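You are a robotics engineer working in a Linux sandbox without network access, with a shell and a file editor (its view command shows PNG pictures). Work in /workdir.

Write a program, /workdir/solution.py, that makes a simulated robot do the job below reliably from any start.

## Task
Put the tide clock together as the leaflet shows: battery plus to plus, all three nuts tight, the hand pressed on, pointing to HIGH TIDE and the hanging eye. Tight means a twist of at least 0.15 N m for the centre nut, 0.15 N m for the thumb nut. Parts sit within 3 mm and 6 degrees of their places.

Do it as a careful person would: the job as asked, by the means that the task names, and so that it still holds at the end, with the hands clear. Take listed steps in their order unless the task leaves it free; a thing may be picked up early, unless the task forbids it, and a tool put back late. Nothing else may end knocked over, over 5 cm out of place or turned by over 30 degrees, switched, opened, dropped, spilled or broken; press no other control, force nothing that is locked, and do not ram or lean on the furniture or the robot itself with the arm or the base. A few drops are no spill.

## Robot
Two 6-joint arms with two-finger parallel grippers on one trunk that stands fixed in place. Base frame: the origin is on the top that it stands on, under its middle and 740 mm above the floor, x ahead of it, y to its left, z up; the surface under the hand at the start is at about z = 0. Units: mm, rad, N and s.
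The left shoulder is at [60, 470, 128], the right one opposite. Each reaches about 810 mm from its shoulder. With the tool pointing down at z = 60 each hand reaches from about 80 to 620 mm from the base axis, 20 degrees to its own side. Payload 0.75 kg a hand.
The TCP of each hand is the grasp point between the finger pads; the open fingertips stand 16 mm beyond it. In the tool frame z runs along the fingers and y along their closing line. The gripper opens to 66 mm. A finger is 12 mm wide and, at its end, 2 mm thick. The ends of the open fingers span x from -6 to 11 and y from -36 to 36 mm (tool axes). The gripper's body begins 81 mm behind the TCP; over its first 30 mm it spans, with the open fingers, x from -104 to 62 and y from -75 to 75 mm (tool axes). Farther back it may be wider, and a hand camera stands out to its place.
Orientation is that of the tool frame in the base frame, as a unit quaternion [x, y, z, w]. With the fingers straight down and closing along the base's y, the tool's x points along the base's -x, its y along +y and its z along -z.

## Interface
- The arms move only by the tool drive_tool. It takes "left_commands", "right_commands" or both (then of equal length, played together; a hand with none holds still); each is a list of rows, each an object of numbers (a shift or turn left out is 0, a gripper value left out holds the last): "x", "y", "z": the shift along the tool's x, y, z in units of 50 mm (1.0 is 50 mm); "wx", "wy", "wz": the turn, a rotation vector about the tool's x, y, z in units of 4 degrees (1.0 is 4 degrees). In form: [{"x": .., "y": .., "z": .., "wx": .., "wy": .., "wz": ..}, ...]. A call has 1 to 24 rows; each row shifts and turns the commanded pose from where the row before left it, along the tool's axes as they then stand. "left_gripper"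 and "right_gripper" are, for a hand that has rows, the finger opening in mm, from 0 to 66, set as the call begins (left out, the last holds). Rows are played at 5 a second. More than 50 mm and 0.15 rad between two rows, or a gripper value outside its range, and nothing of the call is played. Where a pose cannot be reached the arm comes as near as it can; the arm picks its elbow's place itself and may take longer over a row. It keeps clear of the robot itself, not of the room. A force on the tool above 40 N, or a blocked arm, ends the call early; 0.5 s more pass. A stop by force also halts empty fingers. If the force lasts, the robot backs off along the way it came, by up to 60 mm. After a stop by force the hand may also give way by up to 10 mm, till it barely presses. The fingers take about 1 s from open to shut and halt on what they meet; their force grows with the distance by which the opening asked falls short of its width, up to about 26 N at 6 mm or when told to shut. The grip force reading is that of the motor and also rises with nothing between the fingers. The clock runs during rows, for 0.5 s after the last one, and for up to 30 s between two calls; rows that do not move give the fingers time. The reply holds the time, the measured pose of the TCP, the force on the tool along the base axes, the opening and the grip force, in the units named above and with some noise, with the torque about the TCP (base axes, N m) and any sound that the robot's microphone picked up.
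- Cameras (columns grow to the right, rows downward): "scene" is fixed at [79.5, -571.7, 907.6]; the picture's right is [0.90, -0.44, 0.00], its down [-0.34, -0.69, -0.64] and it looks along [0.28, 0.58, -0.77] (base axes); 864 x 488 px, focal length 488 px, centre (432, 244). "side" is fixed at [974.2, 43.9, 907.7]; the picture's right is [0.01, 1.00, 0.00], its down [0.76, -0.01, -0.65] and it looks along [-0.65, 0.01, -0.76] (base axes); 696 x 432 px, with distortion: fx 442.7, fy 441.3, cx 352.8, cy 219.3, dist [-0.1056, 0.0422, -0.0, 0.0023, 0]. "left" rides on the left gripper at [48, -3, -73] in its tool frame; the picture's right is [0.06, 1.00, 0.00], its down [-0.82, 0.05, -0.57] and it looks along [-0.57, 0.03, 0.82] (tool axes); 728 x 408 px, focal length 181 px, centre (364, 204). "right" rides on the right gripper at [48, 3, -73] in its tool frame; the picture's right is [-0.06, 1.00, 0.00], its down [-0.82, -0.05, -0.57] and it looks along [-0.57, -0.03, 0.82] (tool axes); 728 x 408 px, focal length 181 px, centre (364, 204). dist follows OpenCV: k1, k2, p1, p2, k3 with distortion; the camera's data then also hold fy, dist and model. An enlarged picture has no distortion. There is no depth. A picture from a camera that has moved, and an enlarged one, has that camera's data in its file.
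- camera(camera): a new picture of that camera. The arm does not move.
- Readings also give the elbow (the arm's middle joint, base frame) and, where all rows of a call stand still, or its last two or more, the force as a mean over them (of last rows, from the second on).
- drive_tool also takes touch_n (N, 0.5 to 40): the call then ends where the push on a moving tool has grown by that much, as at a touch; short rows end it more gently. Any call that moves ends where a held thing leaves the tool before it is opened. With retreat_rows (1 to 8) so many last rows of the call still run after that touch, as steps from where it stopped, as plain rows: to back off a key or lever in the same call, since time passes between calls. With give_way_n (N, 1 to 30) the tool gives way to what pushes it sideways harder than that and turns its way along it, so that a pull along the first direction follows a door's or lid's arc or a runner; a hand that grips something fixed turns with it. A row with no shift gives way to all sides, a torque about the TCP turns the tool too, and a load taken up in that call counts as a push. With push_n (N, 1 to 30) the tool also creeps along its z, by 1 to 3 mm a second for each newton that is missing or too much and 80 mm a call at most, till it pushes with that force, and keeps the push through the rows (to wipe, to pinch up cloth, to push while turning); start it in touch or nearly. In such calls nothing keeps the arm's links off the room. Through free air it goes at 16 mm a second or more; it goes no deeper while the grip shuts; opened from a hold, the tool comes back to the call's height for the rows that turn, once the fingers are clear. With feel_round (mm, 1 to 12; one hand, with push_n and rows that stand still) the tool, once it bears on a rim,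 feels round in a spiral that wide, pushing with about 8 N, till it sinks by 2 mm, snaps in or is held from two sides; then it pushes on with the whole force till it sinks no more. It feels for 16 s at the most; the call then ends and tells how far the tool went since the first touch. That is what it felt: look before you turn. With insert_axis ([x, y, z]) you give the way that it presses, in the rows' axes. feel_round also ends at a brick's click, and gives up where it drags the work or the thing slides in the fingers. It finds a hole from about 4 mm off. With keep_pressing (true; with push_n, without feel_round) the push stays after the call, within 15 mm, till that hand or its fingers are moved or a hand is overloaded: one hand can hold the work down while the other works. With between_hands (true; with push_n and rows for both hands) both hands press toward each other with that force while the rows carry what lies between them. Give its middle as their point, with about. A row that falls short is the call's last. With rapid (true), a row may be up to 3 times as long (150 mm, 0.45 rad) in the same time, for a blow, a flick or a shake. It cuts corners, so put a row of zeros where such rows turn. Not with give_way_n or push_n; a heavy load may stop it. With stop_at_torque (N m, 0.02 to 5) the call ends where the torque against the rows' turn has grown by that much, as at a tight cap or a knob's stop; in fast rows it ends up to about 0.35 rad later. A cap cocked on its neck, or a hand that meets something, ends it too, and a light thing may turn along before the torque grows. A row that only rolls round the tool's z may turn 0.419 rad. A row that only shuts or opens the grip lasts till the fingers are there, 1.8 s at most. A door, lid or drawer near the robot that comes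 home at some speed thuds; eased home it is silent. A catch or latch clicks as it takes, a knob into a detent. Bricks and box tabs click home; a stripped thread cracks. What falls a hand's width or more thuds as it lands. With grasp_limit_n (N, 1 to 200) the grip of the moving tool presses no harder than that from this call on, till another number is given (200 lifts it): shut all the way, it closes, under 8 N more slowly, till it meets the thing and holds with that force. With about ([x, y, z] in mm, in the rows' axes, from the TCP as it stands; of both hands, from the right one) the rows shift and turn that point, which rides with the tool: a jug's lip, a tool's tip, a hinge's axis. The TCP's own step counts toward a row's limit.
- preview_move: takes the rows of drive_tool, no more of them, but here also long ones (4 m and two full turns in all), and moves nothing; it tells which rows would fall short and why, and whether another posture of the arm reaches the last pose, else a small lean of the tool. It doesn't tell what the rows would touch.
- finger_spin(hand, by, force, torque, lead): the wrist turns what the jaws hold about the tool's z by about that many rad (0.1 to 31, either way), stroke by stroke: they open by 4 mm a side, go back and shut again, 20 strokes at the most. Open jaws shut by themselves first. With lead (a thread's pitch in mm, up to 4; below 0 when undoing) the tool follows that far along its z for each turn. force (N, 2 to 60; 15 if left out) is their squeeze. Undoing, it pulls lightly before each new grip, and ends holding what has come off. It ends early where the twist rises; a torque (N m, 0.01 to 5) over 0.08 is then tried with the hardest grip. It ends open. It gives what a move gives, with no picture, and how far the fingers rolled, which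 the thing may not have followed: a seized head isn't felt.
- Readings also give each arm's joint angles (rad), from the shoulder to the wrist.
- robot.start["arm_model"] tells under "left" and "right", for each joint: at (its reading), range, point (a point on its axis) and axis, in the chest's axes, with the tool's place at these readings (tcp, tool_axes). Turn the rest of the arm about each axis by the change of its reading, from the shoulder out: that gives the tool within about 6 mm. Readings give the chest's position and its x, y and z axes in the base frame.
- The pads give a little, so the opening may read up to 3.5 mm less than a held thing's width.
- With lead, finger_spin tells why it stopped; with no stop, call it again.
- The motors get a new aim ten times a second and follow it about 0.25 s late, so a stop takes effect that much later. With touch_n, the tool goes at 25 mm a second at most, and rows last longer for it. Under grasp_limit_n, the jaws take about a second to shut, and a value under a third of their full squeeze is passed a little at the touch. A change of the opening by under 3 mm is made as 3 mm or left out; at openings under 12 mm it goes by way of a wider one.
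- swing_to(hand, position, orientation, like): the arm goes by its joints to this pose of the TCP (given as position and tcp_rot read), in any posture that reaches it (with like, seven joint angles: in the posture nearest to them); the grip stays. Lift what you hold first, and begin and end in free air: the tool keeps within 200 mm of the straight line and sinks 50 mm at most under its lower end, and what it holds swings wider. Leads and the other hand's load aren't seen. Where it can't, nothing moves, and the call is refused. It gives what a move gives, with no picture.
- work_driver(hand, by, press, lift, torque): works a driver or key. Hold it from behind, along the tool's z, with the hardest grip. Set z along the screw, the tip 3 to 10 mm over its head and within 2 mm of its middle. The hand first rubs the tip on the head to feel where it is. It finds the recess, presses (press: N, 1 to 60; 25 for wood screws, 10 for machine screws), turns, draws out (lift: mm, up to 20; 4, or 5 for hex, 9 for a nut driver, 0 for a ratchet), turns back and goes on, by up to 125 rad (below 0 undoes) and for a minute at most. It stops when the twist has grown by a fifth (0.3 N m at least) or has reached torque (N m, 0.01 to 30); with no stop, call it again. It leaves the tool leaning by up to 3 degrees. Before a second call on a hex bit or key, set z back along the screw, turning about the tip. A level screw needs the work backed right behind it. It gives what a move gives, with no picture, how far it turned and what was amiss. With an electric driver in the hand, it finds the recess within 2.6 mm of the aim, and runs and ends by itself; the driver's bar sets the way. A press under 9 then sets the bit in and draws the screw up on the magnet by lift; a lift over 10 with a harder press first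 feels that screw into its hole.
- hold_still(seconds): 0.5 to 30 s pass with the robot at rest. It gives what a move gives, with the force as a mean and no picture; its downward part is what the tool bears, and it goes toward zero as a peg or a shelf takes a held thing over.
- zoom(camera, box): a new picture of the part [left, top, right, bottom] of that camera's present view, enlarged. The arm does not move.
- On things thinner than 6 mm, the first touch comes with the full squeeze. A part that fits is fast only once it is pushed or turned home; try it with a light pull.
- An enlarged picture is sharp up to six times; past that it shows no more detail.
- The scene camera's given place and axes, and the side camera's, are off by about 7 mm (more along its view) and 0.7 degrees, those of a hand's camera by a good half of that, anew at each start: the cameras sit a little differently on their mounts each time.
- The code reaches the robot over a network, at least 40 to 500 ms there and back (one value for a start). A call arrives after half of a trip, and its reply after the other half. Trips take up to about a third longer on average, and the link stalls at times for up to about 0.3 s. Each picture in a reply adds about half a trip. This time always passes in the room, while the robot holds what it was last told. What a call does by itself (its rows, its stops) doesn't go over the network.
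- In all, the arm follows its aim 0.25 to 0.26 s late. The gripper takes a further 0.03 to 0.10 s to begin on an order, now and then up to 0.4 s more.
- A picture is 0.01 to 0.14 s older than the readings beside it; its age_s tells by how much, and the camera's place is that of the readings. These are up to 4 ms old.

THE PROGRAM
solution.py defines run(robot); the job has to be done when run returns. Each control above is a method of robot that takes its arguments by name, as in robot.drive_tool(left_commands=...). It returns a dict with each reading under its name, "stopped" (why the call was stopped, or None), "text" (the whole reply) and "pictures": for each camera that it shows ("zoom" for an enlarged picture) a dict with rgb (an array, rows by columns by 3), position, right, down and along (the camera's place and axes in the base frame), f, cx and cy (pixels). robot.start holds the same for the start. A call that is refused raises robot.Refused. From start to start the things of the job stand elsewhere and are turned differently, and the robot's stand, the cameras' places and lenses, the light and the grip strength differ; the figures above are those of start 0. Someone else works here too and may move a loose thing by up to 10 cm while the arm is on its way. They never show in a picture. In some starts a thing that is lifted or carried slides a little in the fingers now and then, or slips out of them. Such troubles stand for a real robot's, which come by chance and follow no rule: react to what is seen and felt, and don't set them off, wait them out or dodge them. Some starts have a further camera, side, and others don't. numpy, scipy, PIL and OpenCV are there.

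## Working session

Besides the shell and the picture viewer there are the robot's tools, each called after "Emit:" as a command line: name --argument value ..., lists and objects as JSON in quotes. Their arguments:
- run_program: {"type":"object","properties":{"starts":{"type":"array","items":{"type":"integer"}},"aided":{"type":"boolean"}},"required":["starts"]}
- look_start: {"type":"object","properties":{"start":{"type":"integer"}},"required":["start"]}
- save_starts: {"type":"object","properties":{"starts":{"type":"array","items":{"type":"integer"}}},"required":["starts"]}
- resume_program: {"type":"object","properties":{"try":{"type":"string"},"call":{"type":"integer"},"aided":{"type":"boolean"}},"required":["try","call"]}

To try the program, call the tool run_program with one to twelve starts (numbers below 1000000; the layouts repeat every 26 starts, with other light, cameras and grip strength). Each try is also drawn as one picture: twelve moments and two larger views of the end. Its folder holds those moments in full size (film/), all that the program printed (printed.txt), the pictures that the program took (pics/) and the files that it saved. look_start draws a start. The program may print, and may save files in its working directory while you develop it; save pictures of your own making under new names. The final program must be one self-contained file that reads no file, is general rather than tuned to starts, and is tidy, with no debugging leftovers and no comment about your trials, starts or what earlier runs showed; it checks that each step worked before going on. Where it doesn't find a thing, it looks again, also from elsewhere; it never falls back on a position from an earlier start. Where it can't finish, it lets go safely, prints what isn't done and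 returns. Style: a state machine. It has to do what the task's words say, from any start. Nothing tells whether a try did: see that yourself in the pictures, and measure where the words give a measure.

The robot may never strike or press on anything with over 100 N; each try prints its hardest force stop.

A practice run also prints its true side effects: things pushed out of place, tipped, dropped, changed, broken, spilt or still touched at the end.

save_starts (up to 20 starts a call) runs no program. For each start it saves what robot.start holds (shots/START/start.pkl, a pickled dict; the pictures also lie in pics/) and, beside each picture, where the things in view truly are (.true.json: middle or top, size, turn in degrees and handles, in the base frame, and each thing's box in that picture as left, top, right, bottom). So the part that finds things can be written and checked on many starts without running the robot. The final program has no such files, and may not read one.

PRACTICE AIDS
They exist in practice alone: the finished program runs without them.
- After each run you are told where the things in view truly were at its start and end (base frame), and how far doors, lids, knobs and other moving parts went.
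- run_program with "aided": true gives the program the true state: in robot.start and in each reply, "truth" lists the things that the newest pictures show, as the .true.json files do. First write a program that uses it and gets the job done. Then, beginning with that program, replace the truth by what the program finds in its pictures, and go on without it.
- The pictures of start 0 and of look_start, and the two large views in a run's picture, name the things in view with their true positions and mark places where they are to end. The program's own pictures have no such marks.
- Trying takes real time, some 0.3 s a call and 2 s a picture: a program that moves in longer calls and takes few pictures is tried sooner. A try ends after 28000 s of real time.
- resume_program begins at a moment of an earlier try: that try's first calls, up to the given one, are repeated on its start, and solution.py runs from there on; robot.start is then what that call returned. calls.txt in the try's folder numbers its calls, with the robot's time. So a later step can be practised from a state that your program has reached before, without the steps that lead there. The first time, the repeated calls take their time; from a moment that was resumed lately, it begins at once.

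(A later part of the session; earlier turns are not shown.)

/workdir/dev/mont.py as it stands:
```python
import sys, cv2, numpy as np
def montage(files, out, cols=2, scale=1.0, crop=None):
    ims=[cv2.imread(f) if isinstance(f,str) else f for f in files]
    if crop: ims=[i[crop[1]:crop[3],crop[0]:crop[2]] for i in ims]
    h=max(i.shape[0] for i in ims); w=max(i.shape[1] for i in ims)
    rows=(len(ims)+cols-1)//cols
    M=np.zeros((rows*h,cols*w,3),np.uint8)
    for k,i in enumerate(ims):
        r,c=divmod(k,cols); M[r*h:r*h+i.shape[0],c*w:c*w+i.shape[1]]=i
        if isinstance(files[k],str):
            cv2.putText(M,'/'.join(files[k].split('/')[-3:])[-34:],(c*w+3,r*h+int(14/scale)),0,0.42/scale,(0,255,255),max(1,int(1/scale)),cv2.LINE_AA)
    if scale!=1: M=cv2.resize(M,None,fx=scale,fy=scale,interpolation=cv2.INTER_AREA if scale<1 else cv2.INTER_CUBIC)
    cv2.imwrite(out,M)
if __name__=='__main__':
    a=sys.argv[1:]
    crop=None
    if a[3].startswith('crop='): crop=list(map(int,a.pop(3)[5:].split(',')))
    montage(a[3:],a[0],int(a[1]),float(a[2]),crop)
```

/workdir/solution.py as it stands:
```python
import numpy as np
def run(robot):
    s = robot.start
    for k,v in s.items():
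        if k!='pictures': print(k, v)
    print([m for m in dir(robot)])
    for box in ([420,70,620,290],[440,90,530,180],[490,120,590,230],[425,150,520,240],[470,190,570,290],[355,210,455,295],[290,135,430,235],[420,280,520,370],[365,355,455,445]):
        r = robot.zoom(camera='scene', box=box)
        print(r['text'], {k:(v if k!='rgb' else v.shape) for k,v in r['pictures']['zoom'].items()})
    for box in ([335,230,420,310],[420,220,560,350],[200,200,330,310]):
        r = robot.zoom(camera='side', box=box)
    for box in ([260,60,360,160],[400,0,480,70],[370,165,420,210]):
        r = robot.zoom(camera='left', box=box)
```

View /workdir/tmp/a.png

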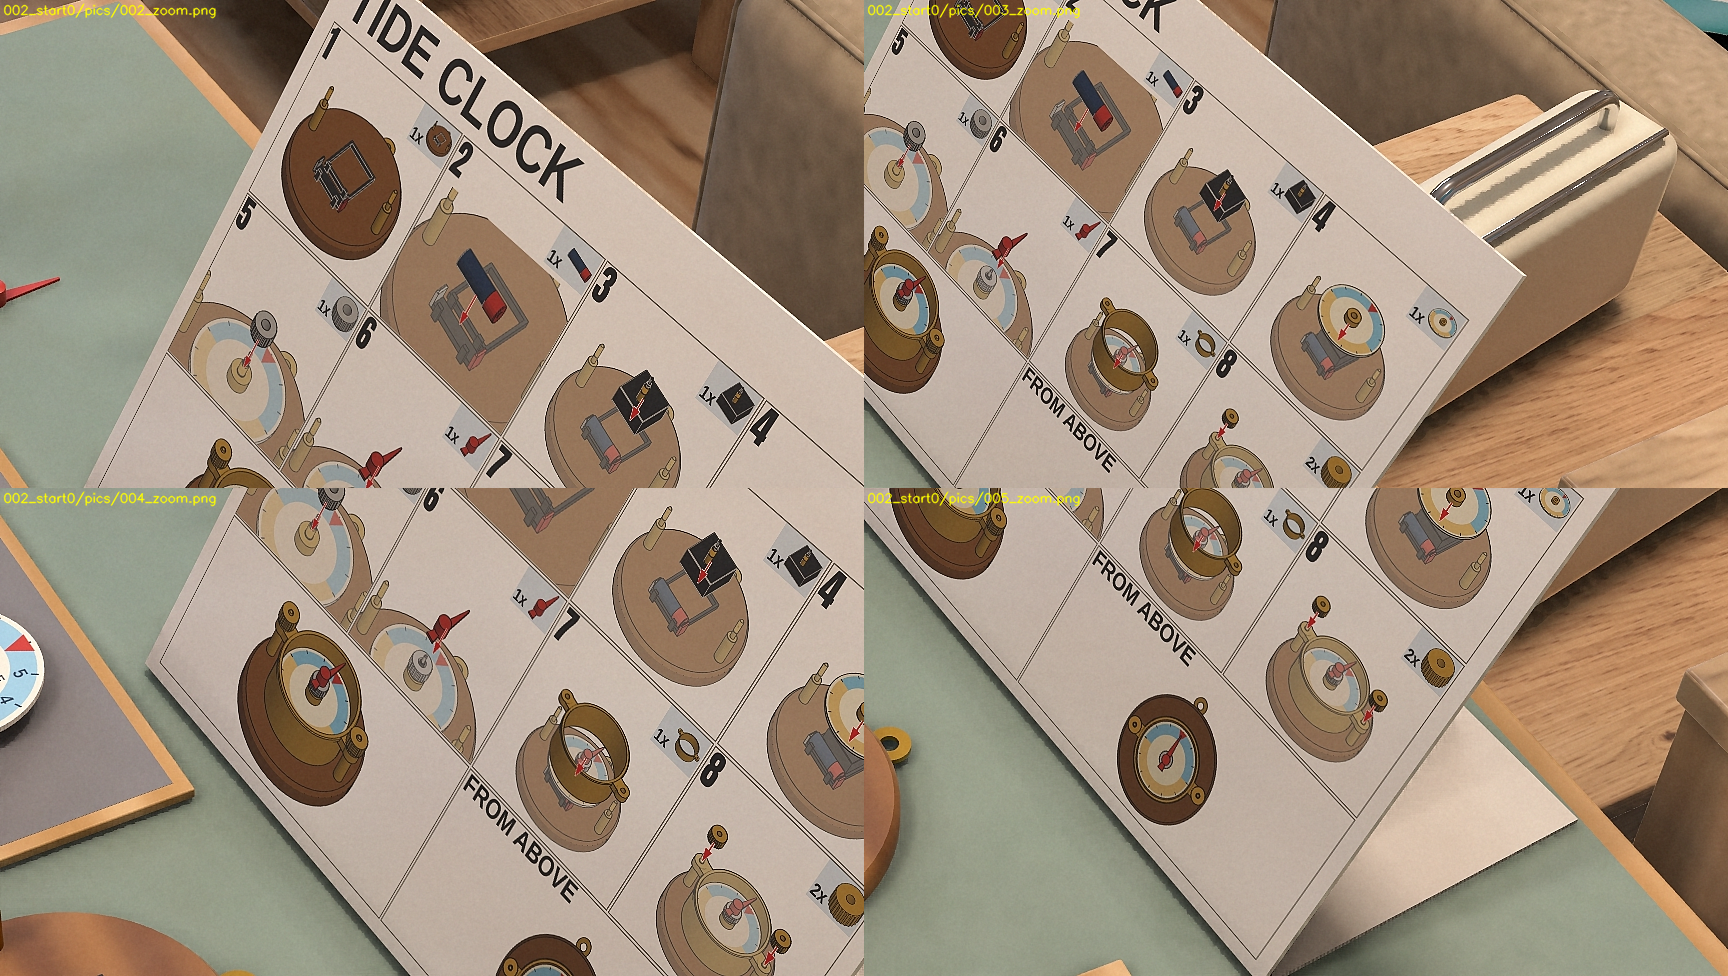

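View /workdir/tmp/b.png

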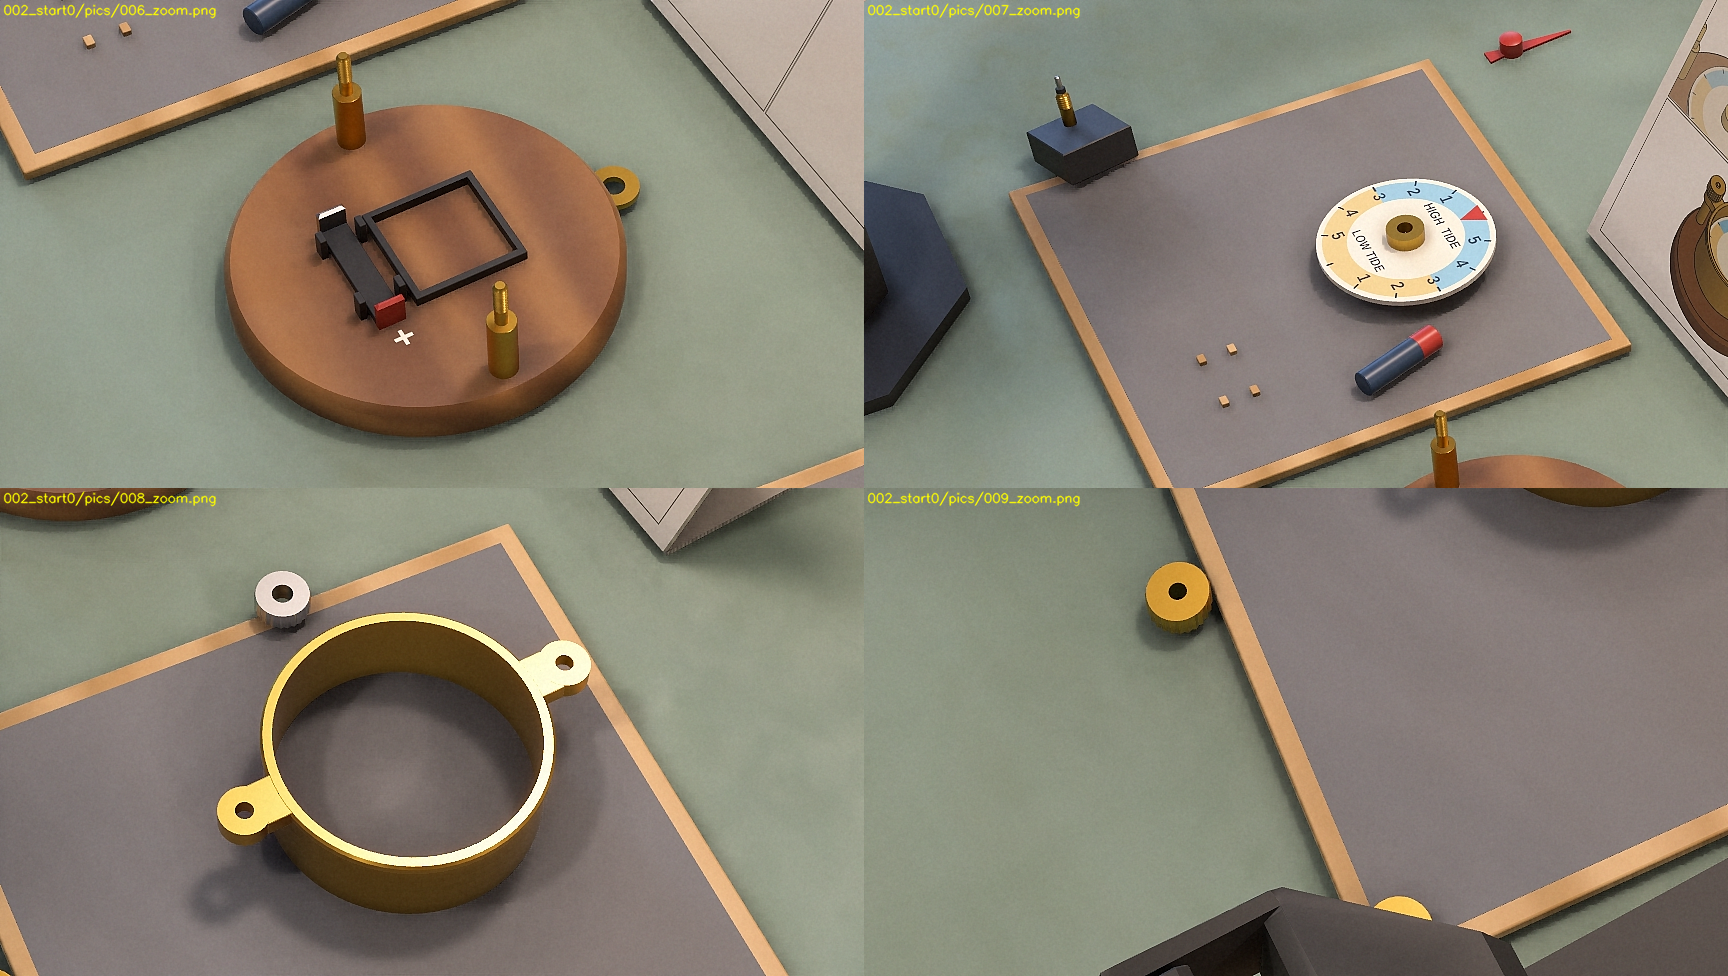

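View /workdir/tmp/c.png

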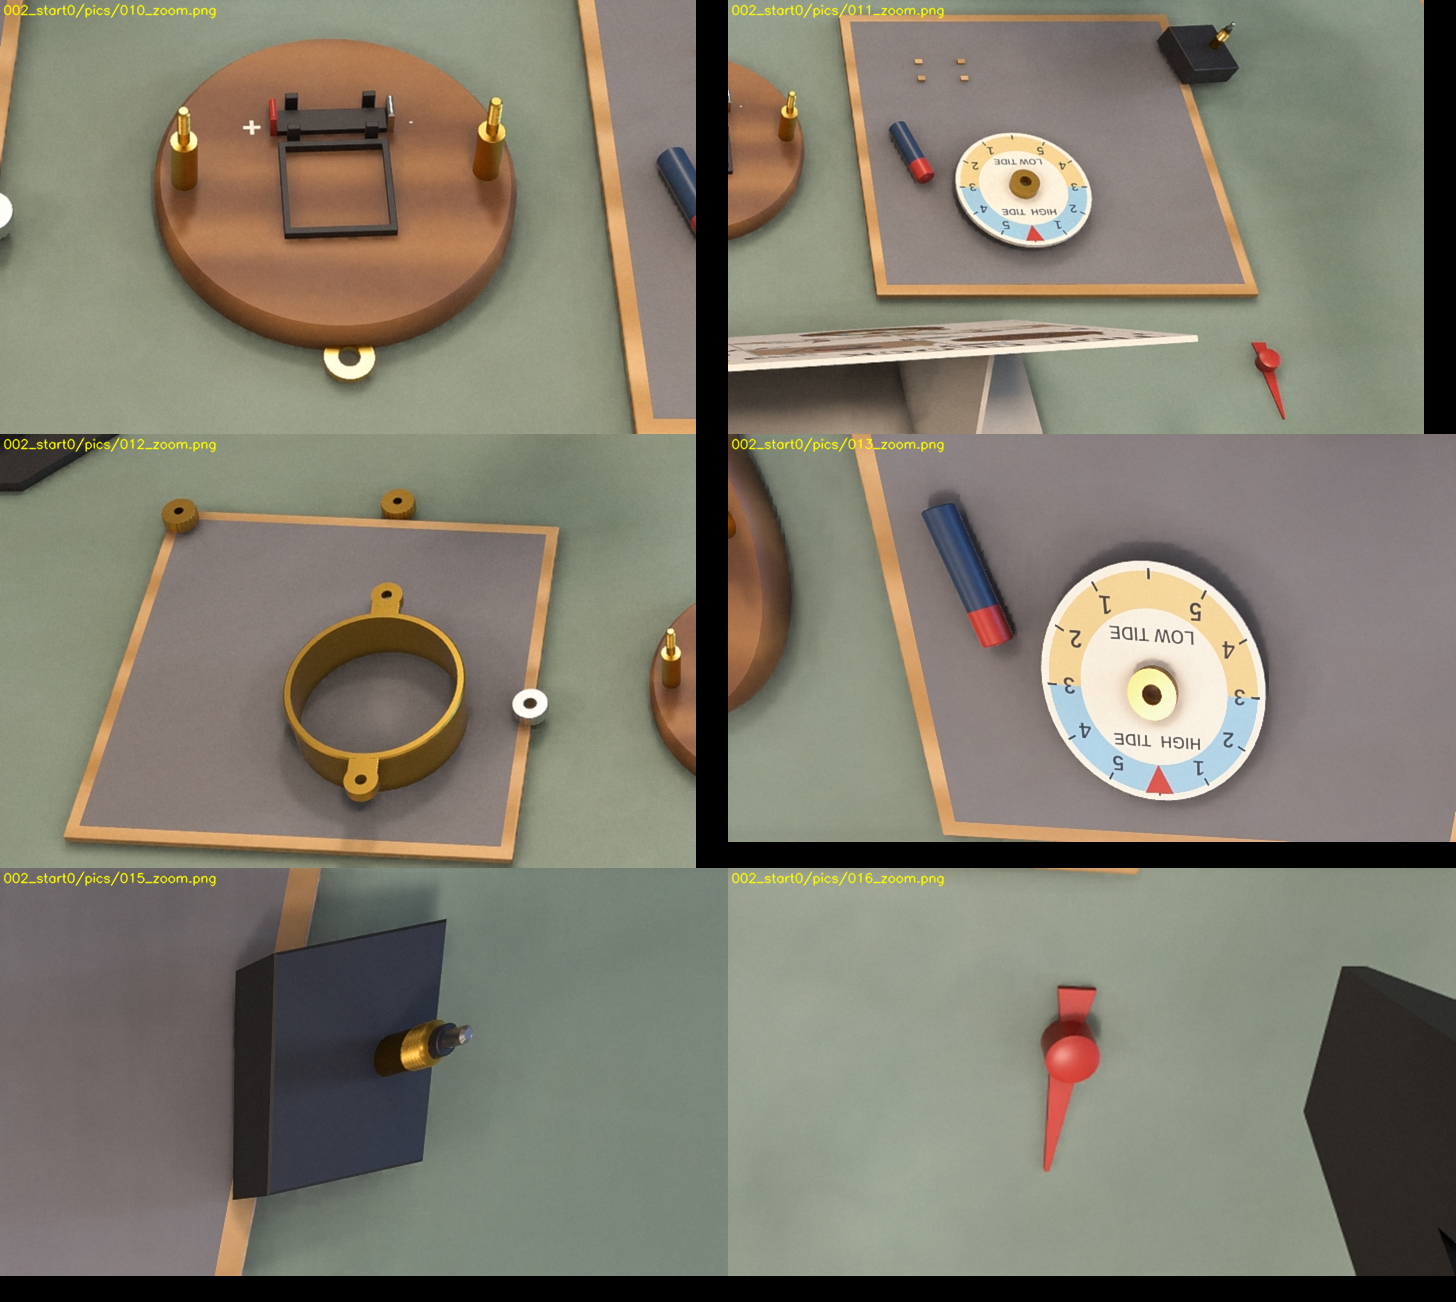

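```bash
cd /workdir; cat > dev/showtruth.py <<'EOF'
import json,glob,pickle,sys
import numpy as np
for s in map(int,sys.argv[1:]):
    d=pickle.load(open(f'shots/{s}/start.pkl','rb'))
    T={}
    for f in glob.glob(f'shots/{s}/pics/*.true.json'):
        for t in json.load(open(f))['things']:
            T[(t['name'],tuple(t.get('centre',[0])))]=t
    print('==',s,list(d['pictures']),d['left_position'],d['right_position'],d['chest position'])
    for c in d['pictures']:
        p=d['pictures'][c]
        if c in('scene','side','left'): print('   cam',c,p['position'],p['along'],p['f'],p['rgb'].shape,p.get('dist'))
    print('  ','; '.join(f"{k[0].replace('tide ','').replace('clock ','')} {[int(x) for x in t['centre']]} y{t.get('yaw',0):.0f}"+(f" T{t['tilt']}" if t.get('tilt') else '') for k,t in sorted(T.items())))
EOF
python3 dev/showtruth.py 0 1 2 3 4 5 6 7 8 9 10 11 12; python3 - <<'EOF'
import json,glob,collections
S=collections.defaultdict(set)
for f in glob.glob('/workdir/shots/*/pics/*.true.json'):
    for t in json.load(open(f))['things']:
        S[t['name']].add(tuple(t.get('size',[])))
for k,v in S.items(): print(k,v)
EOF
python3 dev/mont.py tmp/a.png 3 0.75 shots/{1,2,3,4,5,6,7,8,9,10,11,12}/pics/000_scene.png
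```

```text
== 0 ['scene', 'right', 'left', 'side'] [360.0, 402.7, 304.7] [396.1, -469.6, 205.0] [-0.1, 0.0, 128.0]
   cam scene [  79.5 -571.7  907.6] [ 0.2832  0.5781 -0.7652] 488.1 (488, 864, 3) None
   cam left [313.2 399.5 378.3] [ 0.5671  0.0365 -0.8229] 180.8 (408, 728, 3) None
   cam side [974.2  43.9 907.7] [-0.653   0.0072 -0.7574] 442.7 (432, 696, 3) [-0.1056  0.0422 -0.      0.0023  0.    ]
   battery [348, 264, 15] y18 T9; centre nut [357, -56, 14] y81; hand [527, 487, 6] y-89; movement [254, 509, 30] y-166 T14; movement board [335, 360, 10] y-90; porthole board [323, -188, 4] y-93; porthole rim [360, -149, 27] y-180; thumb nut [182, -159, 7] y-150; thumb nut [198, -306, 15] y95; back [344, 102, 35] y-88; leaflet [593, 115, 133] y-86; dial [385, 340, 26] y-90; toy piano key C5 [832, -399, 119] y0
== 1 ['scene', 'right', 'left', 'side'] [379.1, 416.5, 259.7] [395.8, -469.9, 204.0] [0.1, 0.1, 128.0]
   cam scene [-412.3 -575.1 1219.4] [ 0.4939  0.4124 -0.7655] 670.4 (488, 864, 3) None
   cam left [331.6 412.7 333.3] [ 0.5649  0.0358 -0.8244] 180.8 (408, 728, 3) None
   cam side [-63.2 588.2 946.6] [ 0.3186 -0.4474 -0.8357] 527.5 (432, 696, 3) [-0.1056  0.0422 -0.      0.0023  0.    ]
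   battery [114, 243, 7] y-57 T9; centre nut [41, -72, 6] y-162; hand [344, 195, 14] y97; movement [318, 473, 31] y-133 T13; movement board [294, 328, 10] y-92; porthole board [285, -210, 4] y-90; porthole rim [325, -165, 27] y146; thumb nut [90, -157, 7] y-13; thumb nut [159, -167, 15] y-91; back [265, 37, 35] y-91; leaflet [550, 50, 133] y-90; dial [343, 306, 26] y-92; toy piano key C5 [782, -449, 119] y0; toy piano key C5 sharp [796, -408, 125] y0; toy piano key D5 [810, -449, 119] y0; toy piano key D5 sharp [824, -408, 125] y0
== 2 ['scene', 'right', 'left', 'side'] [302.4, 289.7, 326.8] [290.7, 4.9, 221.5] [-0.1, 0.1, 128.0]
   cam scene [-458.2 -702.6 1361.6] [ 0.4752  0.4785 -0.7384] 670.4 (488, 864, 3) None
   cam left [254.2 286.5 400.1] [ 0.5692  0.0399 -0.8212] 180.8 (408, 728, 3) None
   cam side [ 727.1 -303.5  814. ] [-0.4095  0.4251 -0.8072] 411.3 (432, 696, 3) [-0.1056  0.0422 -0.      0.0023  0.    ]
   battery [320, 263, 15] y41; centre nut [300, -39, 14] y-64; hand [459, 414, 14] y-63; movement [279, 454, 33] y38; movement board [344, 367, 10] y-91; porthole board [335, -160, 4] y-90; porthole rim [300, -214, 27] y-12; thumb nut [476, -155, 9] y-35 T21; thumb nut [532, -161, 7] y-109; back [305, 100, 35] y-90; leaflet [600, 100, 133] y-90; dial [394, 346, 26] y-91
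== 3 ['scene', 'right', 'left', 'side'] [372.3, 422.4, 286.8] [395.9, -470.6, 204.0] [0.0, -0.0, 128.2]
   cam scene [-254.7 -408.1  882.6] [ 0.4749  0.5092 -0.7178] 670.4 (488, 864, 3) None
   cam left [325.3 420.  360.4] [ 0.5685  0.0362 -0.8219] 180.8 (408, 728, 3) None
   cam side [-647.3 -760.3 1415.9] [ 0.5303  0.4614 -0.7113] 534.6 (432, 696, 3) [-0.1056  0.0422 -0.      0.0023  0.    ]
   battery [196, 308, 13] y-168 T18; centre nut [318, 8, 6] y-72; hand [253, 504, 14] y97; movement [348, 537, 31] y-27 T13; movement board [336, 390, 10] y-90; porthole board [321, -173, 4] y-88; porthole rim [352, -218, 27] y2; thumb nut [181, -161, 10] y48 T36; thumb nut [557, -147, 7] y-78; back [337, 134, 35] y-96; leaflet [596, 111, 133] y-93; dial [386, 370, 26] y-90
== 4 ['scene', 'right', 'left', 'side'] [328.6, 386.6, 248.9] [395.9, -470.0, 204.3] [0.1, 0.1, 128.1]
   cam scene [-125.5 -552.6  843.7] [ 0.467   0.527  -0.7101] 638.5 (488, 864, 3) None
   cam left [281.2 383.  322.6] [ 0.5676  0.0372 -0.8225] 180.8 (408, 728, 3) None
   cam side [ 942.2 -121.3  843.7] [-0.6902  0.1352 -0.7109] 447.5 (432, 696, 3) [-0.1056  0.0422 -0.      0.0023  0.    ]
   battery [321, 257, 15] y150; centre nut [327, -26, 10] y-18 T49; hand [397, 482, 14] y-80; movement [250, 478, 33] y-122; movement board [335, 360, 10] y-90; porthole board [298, -165, 4] y-93; porthole rim [338, -205, 27] y25; thumb nut [55, -108, 7] y-140; thumb nut [465, 38, 7] y34; back [305, 100, 35] y-90; leaflet [595, 75, 133] y-90; dial [385, 340, 26] y-90; toy piano key C5 [832, -399, 119] y0
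== 5 ['scene', 'right', 'left', 'side'] [275.8, 315.8, 352.8] [395.6, -469.9, 204.8] [-0.1, -0.1, 128.2]
   cam scene [-296.9  699.5 1137.2] [ 0.4951 -0.4294 -0.7553] 670.4 (488, 864, 3) None
   cam left [228.  312.  426.2] [ 0.5697  0.0407 -0.8208] 180.8 (408, 728, 3) None
   cam side [ 948.1 -347.2  775.4] [-0.6104  0.4437 -0.6562] 522.0 (432, 696, 3) [-0.1056  0.0422 -0.      0.0023  0.    ]
   battery [304, 236, 15] y95 T9; centre nut [183, -53, 10] y88 T46; hand [500, 416, 6] y177; movement [296, 450, 33] y-140; movement board [335, 360, 10] y-90; porthole board [330, -151, 4] y-84; porthole rim [382, -120, 27] y40; thumb nut [224, -277, 15] y-178; thumb nut [448, 26, 7] y-176; back [305, 100, 35] y-90; dial [385, 340, 26] y-90
== 6 ['scene', 'right', 'left', 'side'] [304.1, 404.0, 341.0] [395.7, -469.8, 204.7] [0.3, 0.1, 128.0]
   cam scene [ -58.4 -601.5  918.2] [ 0.3844  0.5656 -0.7296] 670.4 (488, 864, 3) None
   cam left [256.9 400.3 414.4] [ 0.5692  0.037  -0.8214] 180.8 (408, 728, 3) None
   cam side [ -816.6 -1026.   1154.5] [ 0.605   0.5868 -0.5381] 534.6 (432, 696, 3) [-0.1056  0.0422 -0.      0.0023  0.    ]
   battery [111, 294, 7] y-96; centre nut [143, -36, 6] y-39; hand [381, 501, 14] y-56; movement [202, 471, 30] y124 T11; movement board [346, 372, 10] y-92; porthole board [351, -148, 4] y-91; porthole rim [371, -189, 27] y99; thumb nut [149, -105, 7] y-52; thumb nut [458, -31, 15] y32; back [305, 100, 35] y-90; dial [395, 350, 26] y-92
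== 7 ['scene', 'right', 'left', 'side'] [334.9, 356.2, 291.5] [395.7, -470.4, 204.4] [-0.0, -0.0, 127.8]
   cam scene [-131.5 -582.4  846. ] [ 0.4199  0.5567 -0.7168] 591.5 (488, 864, 3) None
   cam left [286.7 353.  364.7] [ 0.569   0.0389 -0.8214] 180.8 (408, 728, 3) None
   cam side [951.4 -71.9 846. ] [-0.6957  0.0467 -0.7168] 478.3 (432, 696, 3) [-0.1056  0.0422 -0.      0.0023  0.    ]
   battery [224, 370, 15] y-54; centre nut [286, -29, 14] y-46; hand [272, 394, 14] y-179; movement [288, 516, 29] y-95 T12; movement board [335, 360, 10] y-90; porthole board [301, -155, 4] y-88; porthole rim [350, -131, 27] y-164; thumb nut [171, -146, 15] y114; thumb nut [188, -301, 11] y-66 T48; back [320, 95, 35] y-92; leaflet [594, 73, 133] y-86; dial [385, 340, 26] y-90; toy piano key C5 [832, -399, 119] y0
== 8 ['scene', 'right', 'left', 'side'] [347.2, 407.5, 281.2] [396.1, -469.9, 204.3] [-0.1, 0.2, 127.9]
   cam scene [-187.5 -466.5  930.7] [ 0.4168  0.545  -0.7275] 623.4 (488, 864, 3) None
   cam left [300.6 405.  354.6] [ 0.566   0.036  -0.8236] 180.8 (408, 728, 3) None
   cam side [-498.1 -858.6 1489.6] [ 0.4826  0.4788 -0.7334] 534.6 (432, 696, 3) [-0.1056  0.0422 -0.      0.0023  0.    ]
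   battery [206, 328, 15] y-59 T9; centre nut [144, 4, 6] y-38; hand [325, 571, 6] y-86; movement [331, 473, 33] y180; movement board [335, 360, 10] y-90; porthole board [331, -168, 4] y-91; porthole rim [347, -204, 27] y-81; thumb nut [150, -147, 7] y-162; thumb nut [218, -118, 15] y122; back [311, 78, 35] y-86; leaflet [600, 100, 133] y-90; dial [385, 340, 26] y-90; toy piano key C5 [832, -399, 119] y0
== 9 ['scene', 'right', 'left', 'side'] [355.1, 372.9, 295.2] [396.0, -470.0, 204.8] [0.1, 0.1, 128.0]
   cam scene [-199.9 -665.4  716.3] [ 0.5127  0.6202 -0.5937] 650.6 (488, 864, 3) None
   cam left [307.4 369.3 368.7] [ 0.569   0.0369 -0.8216] 180.8 (408, 728, 3) None
   cam side [1044.9  -96.7  716.4] [-0.8124  0.075  -0.5783] 460.4 (432, 696, 3) [-0.1056  0.0422 -0.      0.0023  0.    ]
   battery [216, 327, 15] y4 T9; centre nut [305, -77, 14] y-15; hand [290, 419, 14] y128; movement [331, 512, 29] y-138 T13; movement board [305, 346, 10] y-85; porthole board [334, -202, 4] y-88; porthole rim [379, -201, 27] y-88; thumb nut [56, -174, 7] y17; thumb nut [237, -213, 15] y-30; back [316, 37, 35] y-91; dial [356, 331, 26] y-85; toy piano key C5 [832, -449, 119] y0
== 10 ['scene', 'right', 'left', 'side'] [300.1, 328.4, 257.7] [290.0, 0.4, 219.0] [0.1, 0.1, 127.9]
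   cam scene [ 909.7 -509.8 1017.2] [-0.4972  0.4874 -0.7178] 670.4 (488, 864, 3) None
   cam left [252.9 324.5 331.1] [ 0.5692  0.0398 -0.8212] 180.8 (408, 728, 3) None
   cam side [-124.   896.4 1208.7] [ 0.2216 -0.5127 -0.8295] 534.6 (432, 696, 3) [-0.1056  0.0422 -0.      0.0023  0.    ]
   battery [140, -10, 7] y-78; centre nut [288, -80, 14] y-174; hand [211, 549, 6] y-11; movement [376, 575, 25] y12; movement board [335, 360, 10] y-90; porthole board [338, -157, 4] y-92; porthole rim [383, -158, 27] y-92; thumb nut [196, -236, 10] y118 T39; thumb nut [197, -168, 9] y70 T26; back [346, 96, 35] y-94; leaflet [600, 100, 133] y-90; dial [385, 340, 26] y-90
== 11 ['scene', 'right', 'left', 'side'] [297.6, 393.3, 315.4] [395.8, -469.5, 205.0] [0.0, -0.1, 127.9]
   cam scene [-159.8 -501.4  874.4] [ 0.4308  0.5406 -0.7226] 577.3 (488, 864, 3) None
   cam left [250.6 390.5 388.7] [ 0.5712  0.0351 -0.82  ] 180.8 (408, 728, 3) None
   cam side [ -600.8 -1013.7  1242.4] [ 0.5353  0.5734 -0.6202] 534.6 (432, 696, 3) [-0.1056  0.0422 -0.      0.0023  0.    ]
   battery [376, 267, 15] y156; centre nut [173, 0, 6] y141; hand [413, 445, 14] y-177; movement [249, 451, 33] y82; movement board [338, 369, 10] y-91; porthole board [335, -160, 4] y-90; porthole rim [371, -135, 27] y52; thumb nut [194, -127, 9] y-49 T23; thumb nut [212, -271, 15] y-25; back [311, 92, 35] y-93; dial [388, 348, 26] y-91; toy piano key C5 [832, -399, 119] y0
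== 12 ['scene', 'right', 'left', 'side'] [322.9, 431.9, 310.1] [395.8, -469.6, 204.8] [0.1, 0.0, 128.0]
   cam scene [-327.9 -602.1  665.1] [ 0.5433  0.6612 -0.5173] 670.4 (488, 864, 3) None
   cam left [275.2 428.6 383.6] [ 0.5684  0.0366 -0.8219] 180.8 (408, 728, 3) None
   cam side [ 806.8 -184.9  969.8] [-0.5141  0.2047 -0.8329] 430.1 (432, 696, 3) [-0.1056  0.0422 -0.      0.0023  0.    ]
   battery [136, 286, 7] y-64 T144; centre nut [106, 36, 6] y38; hand [413, 488, 14] y34; movement [273, 461, 33] y26; movement board [335, 360, 10] y-90; porthole board [294, -177, 4] y-88; porthole rim [339, -175, 27] y-88; thumb nut [250, -272, 15] y-180; thumb nut [548, -161, 7] y130; back [341, 116, 35] y-87; dial [385, 340, 26] y-90
tide clock back {(166.0, 182.0, 70.0)}
clock movement {(44.0, 44.0, 50.0)}
tide dial {(98.0, 98.0, 11.0)}
porthole rim {(158.0, 109.0, 38.0)}
battery {(50.0, 14.0, 14.0)}
centre nut {(23.0, 23.0, 11.0)}
clock hand {(14.0, 56.0, 11.0)}
thumb nut {(24.0, 24.0, 13.0)}
movement board {(270.0, 260.0, 20.0)}
porthole board {(270.0, 260.0, 8.0)}
tide clock leaflet {(420.0, 193.0, 265.0)}
toy piano key C5 {()}
toy piano key C5 sharp {()}
toy piano key D5 {()}
toy piano key D5 sharp {()}
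```

View /workdir/tmp/a.png

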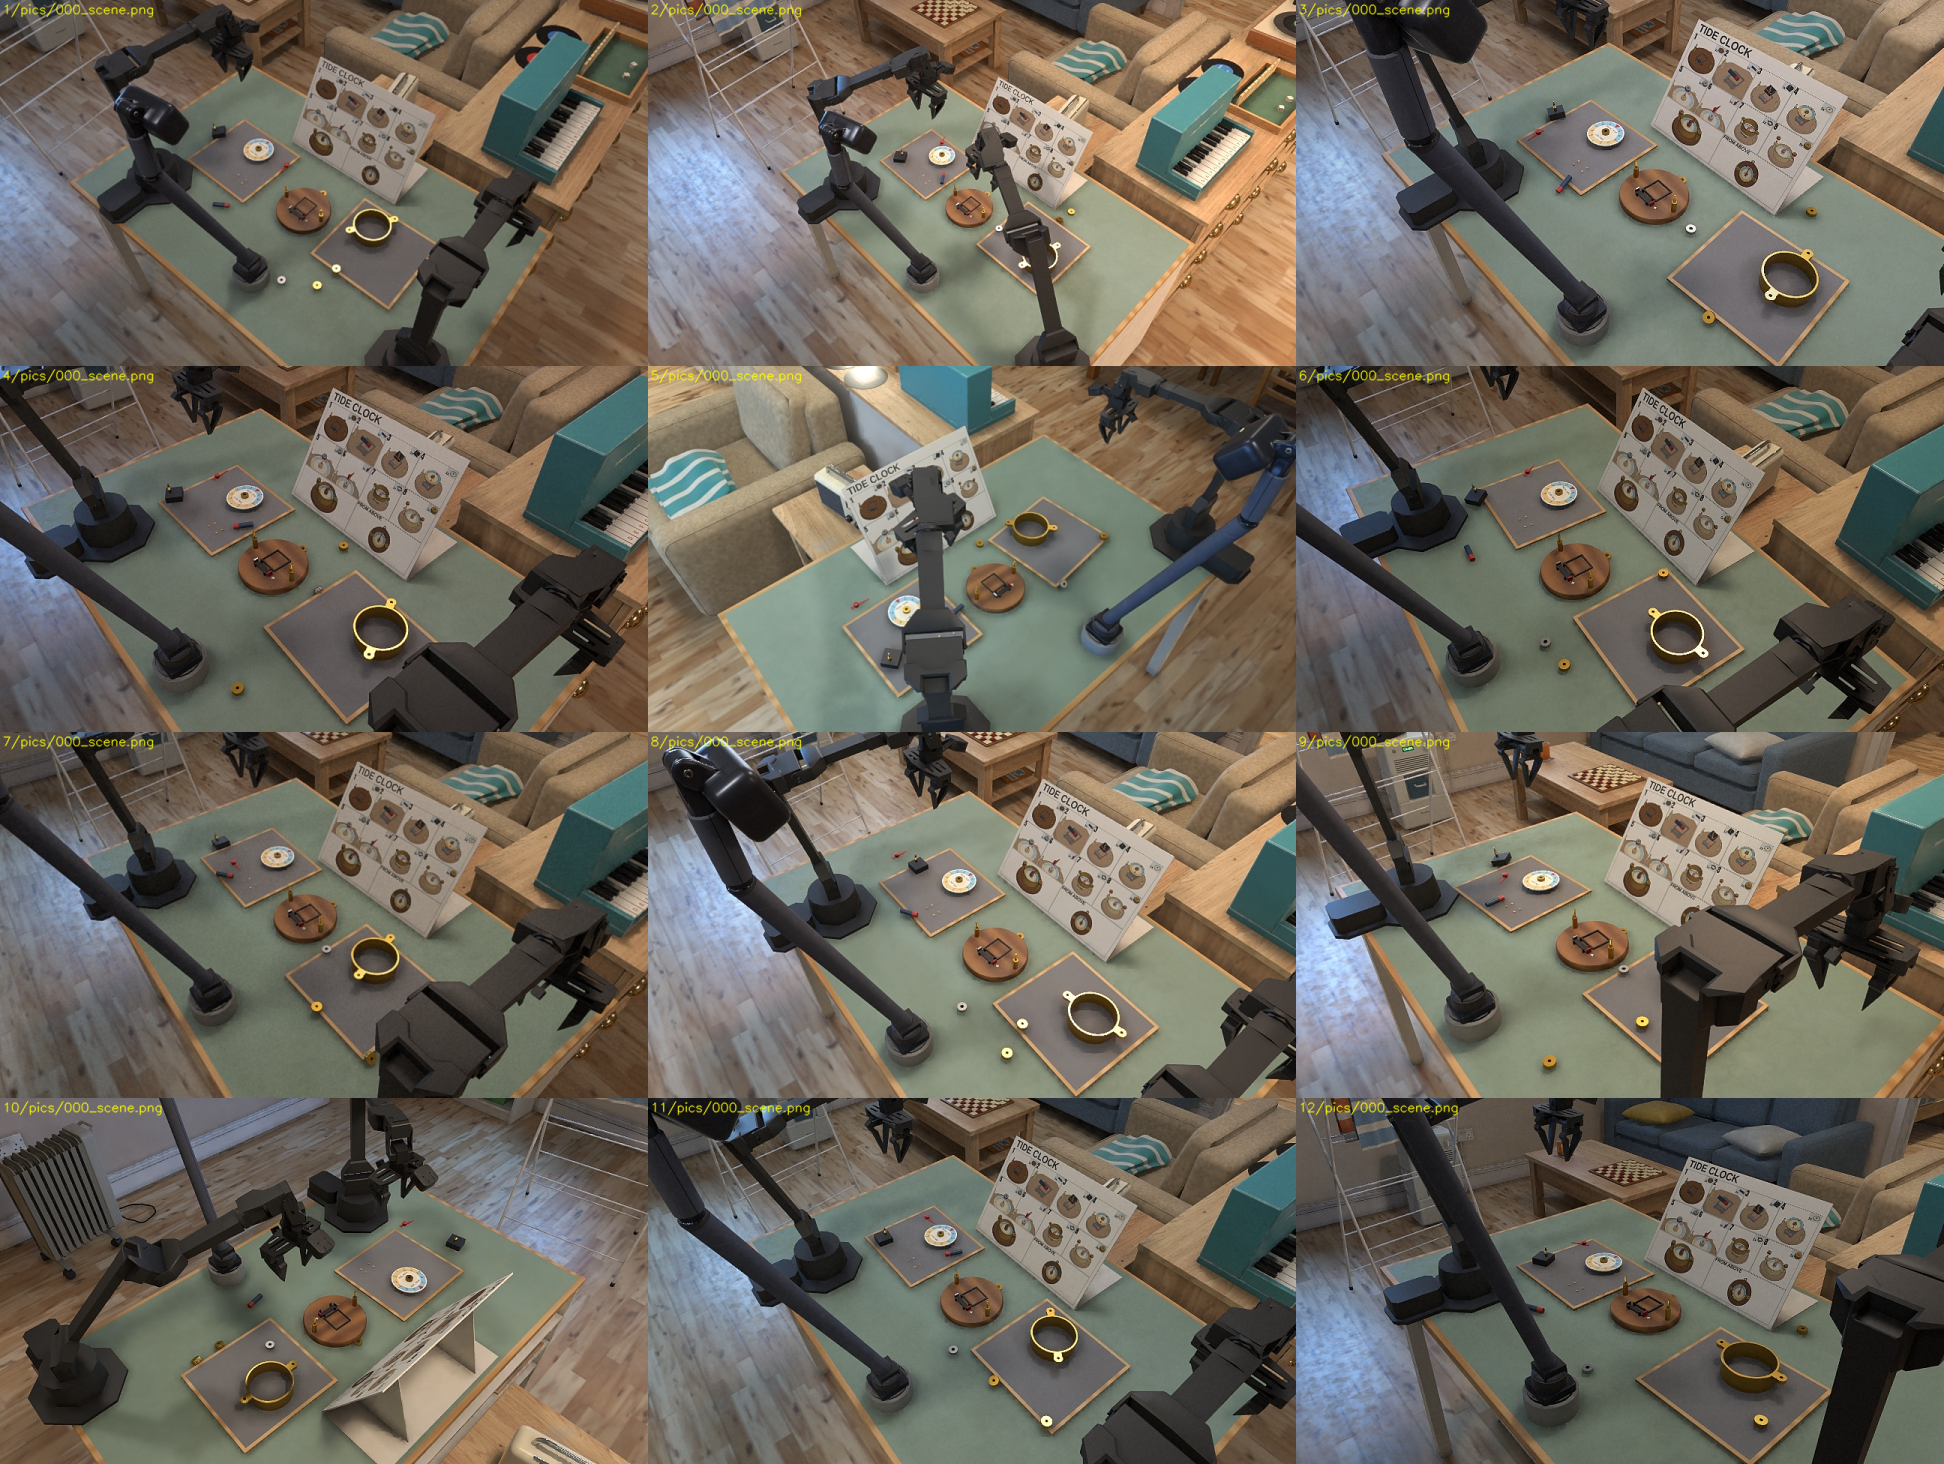

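```bash
cd /workdir; cat > dev/explib.py <<'EOF'
import numpy as np, pickle, time
from scipy.spatial.transform import Rotation as Rot
np.set_printoptions(precision=2,suppress=True,linewidth=200)
def pose(R,p):
    T=np.eye(4);T[:3,:3]=R;T[:3,3]=p;return T
def rv(R): return Rot.from_matrix(R).as_rotvec()
def rm(v): return Rot.from_rotvec(v).as_matrix()
DOWN=np.diag([-1.,1,-1])
def down(p,yaw=0,pitch=0,roll=0): return pose(rm([0,0,np.radians(yaw)])@DOWN@rm([0,np.radians(pitch),0])@rm([np.radians(roll),0,0]),p)
class X:
    def __init__(s,robot):
        s.r=robot;s.last=robot.start;s.log=[]
        s.cmd={h:s.read(h) for h in('left','right')}
    def read(s,h,r=None):
        r=r or s.last
        return pose(Rot.from_quat(r[h+'_tcp_rot']).as_matrix(),r[h+'_position'])
    def call(s,name,**k):
        r=getattr(s.r,name)(**k)
        if 'left_position' in r: s.last=r
        s.log.append((name,k,r,{h:s.cmd[h].copy() for h in s.cmd}))
        return r
    def rows(s,A,B,step=30,ang=0.13,n=None):
        d=B[:3,3]-A[:3,3];w=rv(A[:3,:3].T@B[:3,:3])
        n=n or max(1,int(np.ceil(max(np.linalg.norm(d)/step,np.linalg.norm(w)/ang))))
        out=[]
        for i in range(n):
            R=A[:3,:3]@rm(w*i/n);t=R.T@d/n/50;u=np.degrees(w/n)/4
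            out.append(dict(x=t[0],y=t[1],z=t[2],wx=u[0],wy=u[1],wz=u[2]))
        return [{k:float(v) for k,v in o.items()} for o in out]
    def go(s,h,T,step=30,ang=0.13,n=None,wait=0,grip=None,**k):
        rows=s.rows(s.cmd[h],T,step,ang,n)+[{'x':0.}]*wait
        if grip is not None: k[h+'_gripper']=grip
        s.cmd[h]=T.copy()
        for i in range(0,len(rows),24):
            r=s.call('drive_tool',**{h+'_commands':rows[i:i+24]},**k)
            if r['stopped']: print('STOP',r['stopped']);break
        return r
    def show(s,h,tag=''):
        M=s.read(h);C=s.cmd[h];r=s.last
        print(tag,'t',r['t'],'pos',M[:3,3],'err',M[:3,3]-C[:3,3],np.degrees(rv(M[:3,:3]@C[:3,:3].T)),'F',r[h+'_wrist_force'],'M',r[h+'_moment'],'w',r[h+'_grip_width'],r[h+'_grasp_force'])
    def save(s,name='log.pkl'):
        pickle.dump((s.r.start,s.log),open(name,'wb'))
EOF
cat > dev/e1.py <<'EOF'
def run(robot):
    import os
    print(os.getcwd(), os.path.exists('/workdir/dev/explib.py'))
    x=X(robot);h='left'
    t0=time.time()
    r=x.go(h,x.cmd[h]);x.show(h,'zero');print(r['text'],list(r),list(r.get('pictures',{})))
    for i in range(3): x.go(h,x.cmd[h]);x.show(h,'zero')
    T=down([344,102,200],-50)
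    x.go(h,T);x.show(h,'big')
    for i in range(3): x.go(h,x.cmd[h]);x.show(h,'zero')
    print(time.time()-t0)
    T=down([344,102,130],-50)
    x.go(h,T);x.show(h,'down')
    x.call('hold_still',seconds=2);x.show(h,'hold')
    for ax in range(3):
        for d in [1]*6+[-1]*12+[1]*6:
            T=T.copy();T[ax,3]+=d
            x.go(h,T);x.show(h,f'ax{ax} {d}');print('     ',x.last['left_joint angles'])
    print(time.time()-t0)
    print(robot.preview_move(left_commands=[dict(x=-10.)])['text'])
    r=x.call('camera',camera='left');print(r['text'],list(r))
    x.save()
EOF
cat dev/explib.py dev/e1.py > solution.py
```

```text
(no output)
```

Emit:
run_program --starts '[0]'

```text
start 0: the program ran to its end; ended at 85 s after 84 calls; force stops 0; side effects: none; picture: runs/003_start0/film.png
truly, at the start (base frame, mm): tide clock back middle [344.0, 102.0, 35.0], turned -88.0 degrees; clock movement middle [254.0, 509.0, 30.0], turned -166.0 degrees; tide dial middle [385.0, 340.0, 26.0], turned -90.0 degrees; porthole rim middle [360.0, -149.0, 27.0], turned -180.0 degrees; battery middle [348.0, 264.0, 15.0], turned 18.0 degrees; centre nut middle [357.0, -56.0, 14.0], turned 81.0 degrees; clock hand middle [527.0, 487.0, 6.0], turned -89.0 degrees; thumb nut middle [182.0, -159.0, 7.0], turned -150.0 degrees; thumb nut middle [198.0, -306.0, 15.0], turned 95.0 degrees; movement board middle [335.0, 360.0, 10.0], turned -90.0 degrees; porthole board middle [323.0, -188.0, 4.0], turned -93.0 degrees; tide clock leaflet middle [593.0, 115.0, 133.0], turned -86.0 degrees; toy piano key C5 middle [832.0, -399.0, 119.0], slid to -0.0 (shut 0.0, open 8.0)
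truly, at the end (base frame, mm): tide clock back middle [344.0, 102.0, 35.0], turned -88.0 degrees; clock movement middle [254.0, 509.0, 30.0], turned -166.0 degrees; tide dial middle [385.0, 340.0, 26.0], turned -90.0 degrees; porthole rim middle [360.0, -149.0, 27.0], turned -180.0 degrees; battery middle [348.0, 264.0, 15.0], turned 18.0 degrees; centre nut middle [357.0, -56.0, 14.0], turned 81.0 degrees; clock hand middle [527.0, 487.0, 6.0], turned -89.0 degrees; thumb nut middle [182.0, -159.0, 7.0], turned -150.0 degrees; thumb nut middle [198.0, -306.0, 15.0], turned 95.0 degrees; tide clock leaflet middle [593.0, 115.0, 133.0], turned -86.0 degrees; movement board middle [335.0, 360.0, 10.0], turned -90.0 degrees; porthole board middle [323.0, -188.0, 4.0], turned -93.0 degrees; toy piano key C5 middle [832.0, -399.0, 119.0], slid to -0.0 (shut 0.0, open 8.0)
truly, parts that move: toy piano key C5 slides from 0 (shut) to 8 (open) mm: -0 at the start, -0 to -0 on the way, -0 at the end
0.0] w 66.0 0.0
      [0.915, 0.405, 0.0, 1.344, -0.009, 1.405, 0.045]
ax2 -1 t 73.5 pos [345.6 101.8 126.7] err [ 1.6 -0.2 -2.3] [ 0.72 -0.08  0.2 ] F [2.4, -2.4, 0.6] M [0.1, 0.07, 0.03] w 66.0 0.1
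      [0.915, 0.405, 0.0, 1.346, -0.009, 1.401, 0.045]
ax2 -1 t 74.4 pos [345.8 101.4 125.9] err [ 1.8 -0.6 -2.1] [ 0.57 -0.14  0.2 ] F [2.2, -2.2, 1.1] M [0.08, 0.08, -0.01] w 66.0 0.0
      [0.915, 0.405, 0.0, 1.349, -0.009, 1.396, 0.045]
ax2 -1 t 75.4 pos [345.7 101.7 125.1] err [ 1.7 -0.3 -1.9] [ 0.57 -0.14  0.2 ] F [2.4, -2.2, 1.2] M [0.11, 0.09, 0.05] w 66.0 0.3
      [0.915, 0.405, 0.0, 1.353, -0.009, 1.393, 0.045]
ax2 -1 t 76.4 pos [345.2 101.9 123. ] err [ 1.2 -0.1 -3. ] [ 0.57 -0.14  0.2 ] F [1.2, -1.7, 1.1] M [0.09, 0.06, 0.04] w 66.0 0.1
      [0.915, 0.405, 0.0, 1.36, -0.009, 1.386, 0.045]
ax2 -1 t 77.4 pos [345.1 102.1 122.4] err [ 1.1  0.1 -2.6] [ 0.72 -0.08  0.2 ] F [1.2, -2.1, 1.2] M [0.08, 0.07, 0.01] w 66.0 0.0
      [0.915, 0.405, 0.0, 1.361, -0.009, 1.386, 0.045]
ax2 -1 t 78.3 pos [344.9 102.6 121.1] err [ 0.9  0.6 -2.9] [ 0.72 -0.08  0.2 ] F [1.1, -1.4, 1.9] M [0.1, 0.05, 0.01] w 66.0 0.0
      [0.915, 0.405, 0.0, 1.365, -0.009, 1.381, 0.045]
ax2 1 t 79.3 pos [344.9 102.7 120.9] err [ 0.9  0.7 -4.1] [ 0.72 -0.08  0.2 ] F [1.0, -2.0, 1.4] M [0.04, 0.05, -0.01] w 66.0 0.0
      [0.915, 0.405, 0.0, 1.367, -0.009, 1.381, 0.045]
ax2 1 t 80.3 pos [344.8 102.8 120.9] err [ 0.8  0.8 -5.1] [ 0.72 -0.08  0.2 ] F [-1.4, 0.9, -0.8] M [-0.03, -0.04, -0.02] w 66.0 0.1
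      [0.915, 0.405, 0.0, 1.367, -0.009, 1.381, 0.045]
ax2 1 t 81.3 pos [344.8 102.9 121. ] err [ 0.8  0.9 -6. ] [0.77 0.02 0.2 ] F [-0.9, 1.8, -0.8] M [-0.09, -0.11, 0.0] w 66.0 0.0
      [0.915, 0.405, 0.0, 1.367, -0.009, 1.382, 0.045]
ax2 1 t 82.2 pos [344.6 103.1 121.1] err [ 0.6  1.1 -6.9] [0.92 0.08 0.2 ] F [-1.3, 1.7, -1.8] M [-0.11, -0.07, -0.05] w 66.0 0.2
      [0.915, 0.405, 0.0, 1.365, -0.009, 1.384, 0.045]
ax2 1 t 83.2 pos [344.5 103.5 121.2] err [ 0.5  1.5 -7.8] [0.92 0.08 0.2 ] F [-1.2, 2.2, -1.7] M [-0.11, -0.06, -0.01] w 66.0 0.1
      [0.915, 0.405, 0.0, 1.365, -0.009, 1.388, 0.045]
ax2 1 t 84.2 pos [344.9 103.  122.5] err [ 0.9  1.  -7.5] [0.82 0.12 0.2 ] F [-2.1, 2.8, -1.2] M [-0.12, -0.08, 0.03] w 66.0 0.0
      [0.915, 0.405, 0.0, 1.361, -0.009, 1.389, 0.045]
48.624298095703125
left hand would fall short: row 1 (row 1: the arm is stretched; short by 393.0 mm and 0.0 rad; no clear posture reaches the last pose from here)
taken ['stopped', 'text', 'taken', 'pictures']
```

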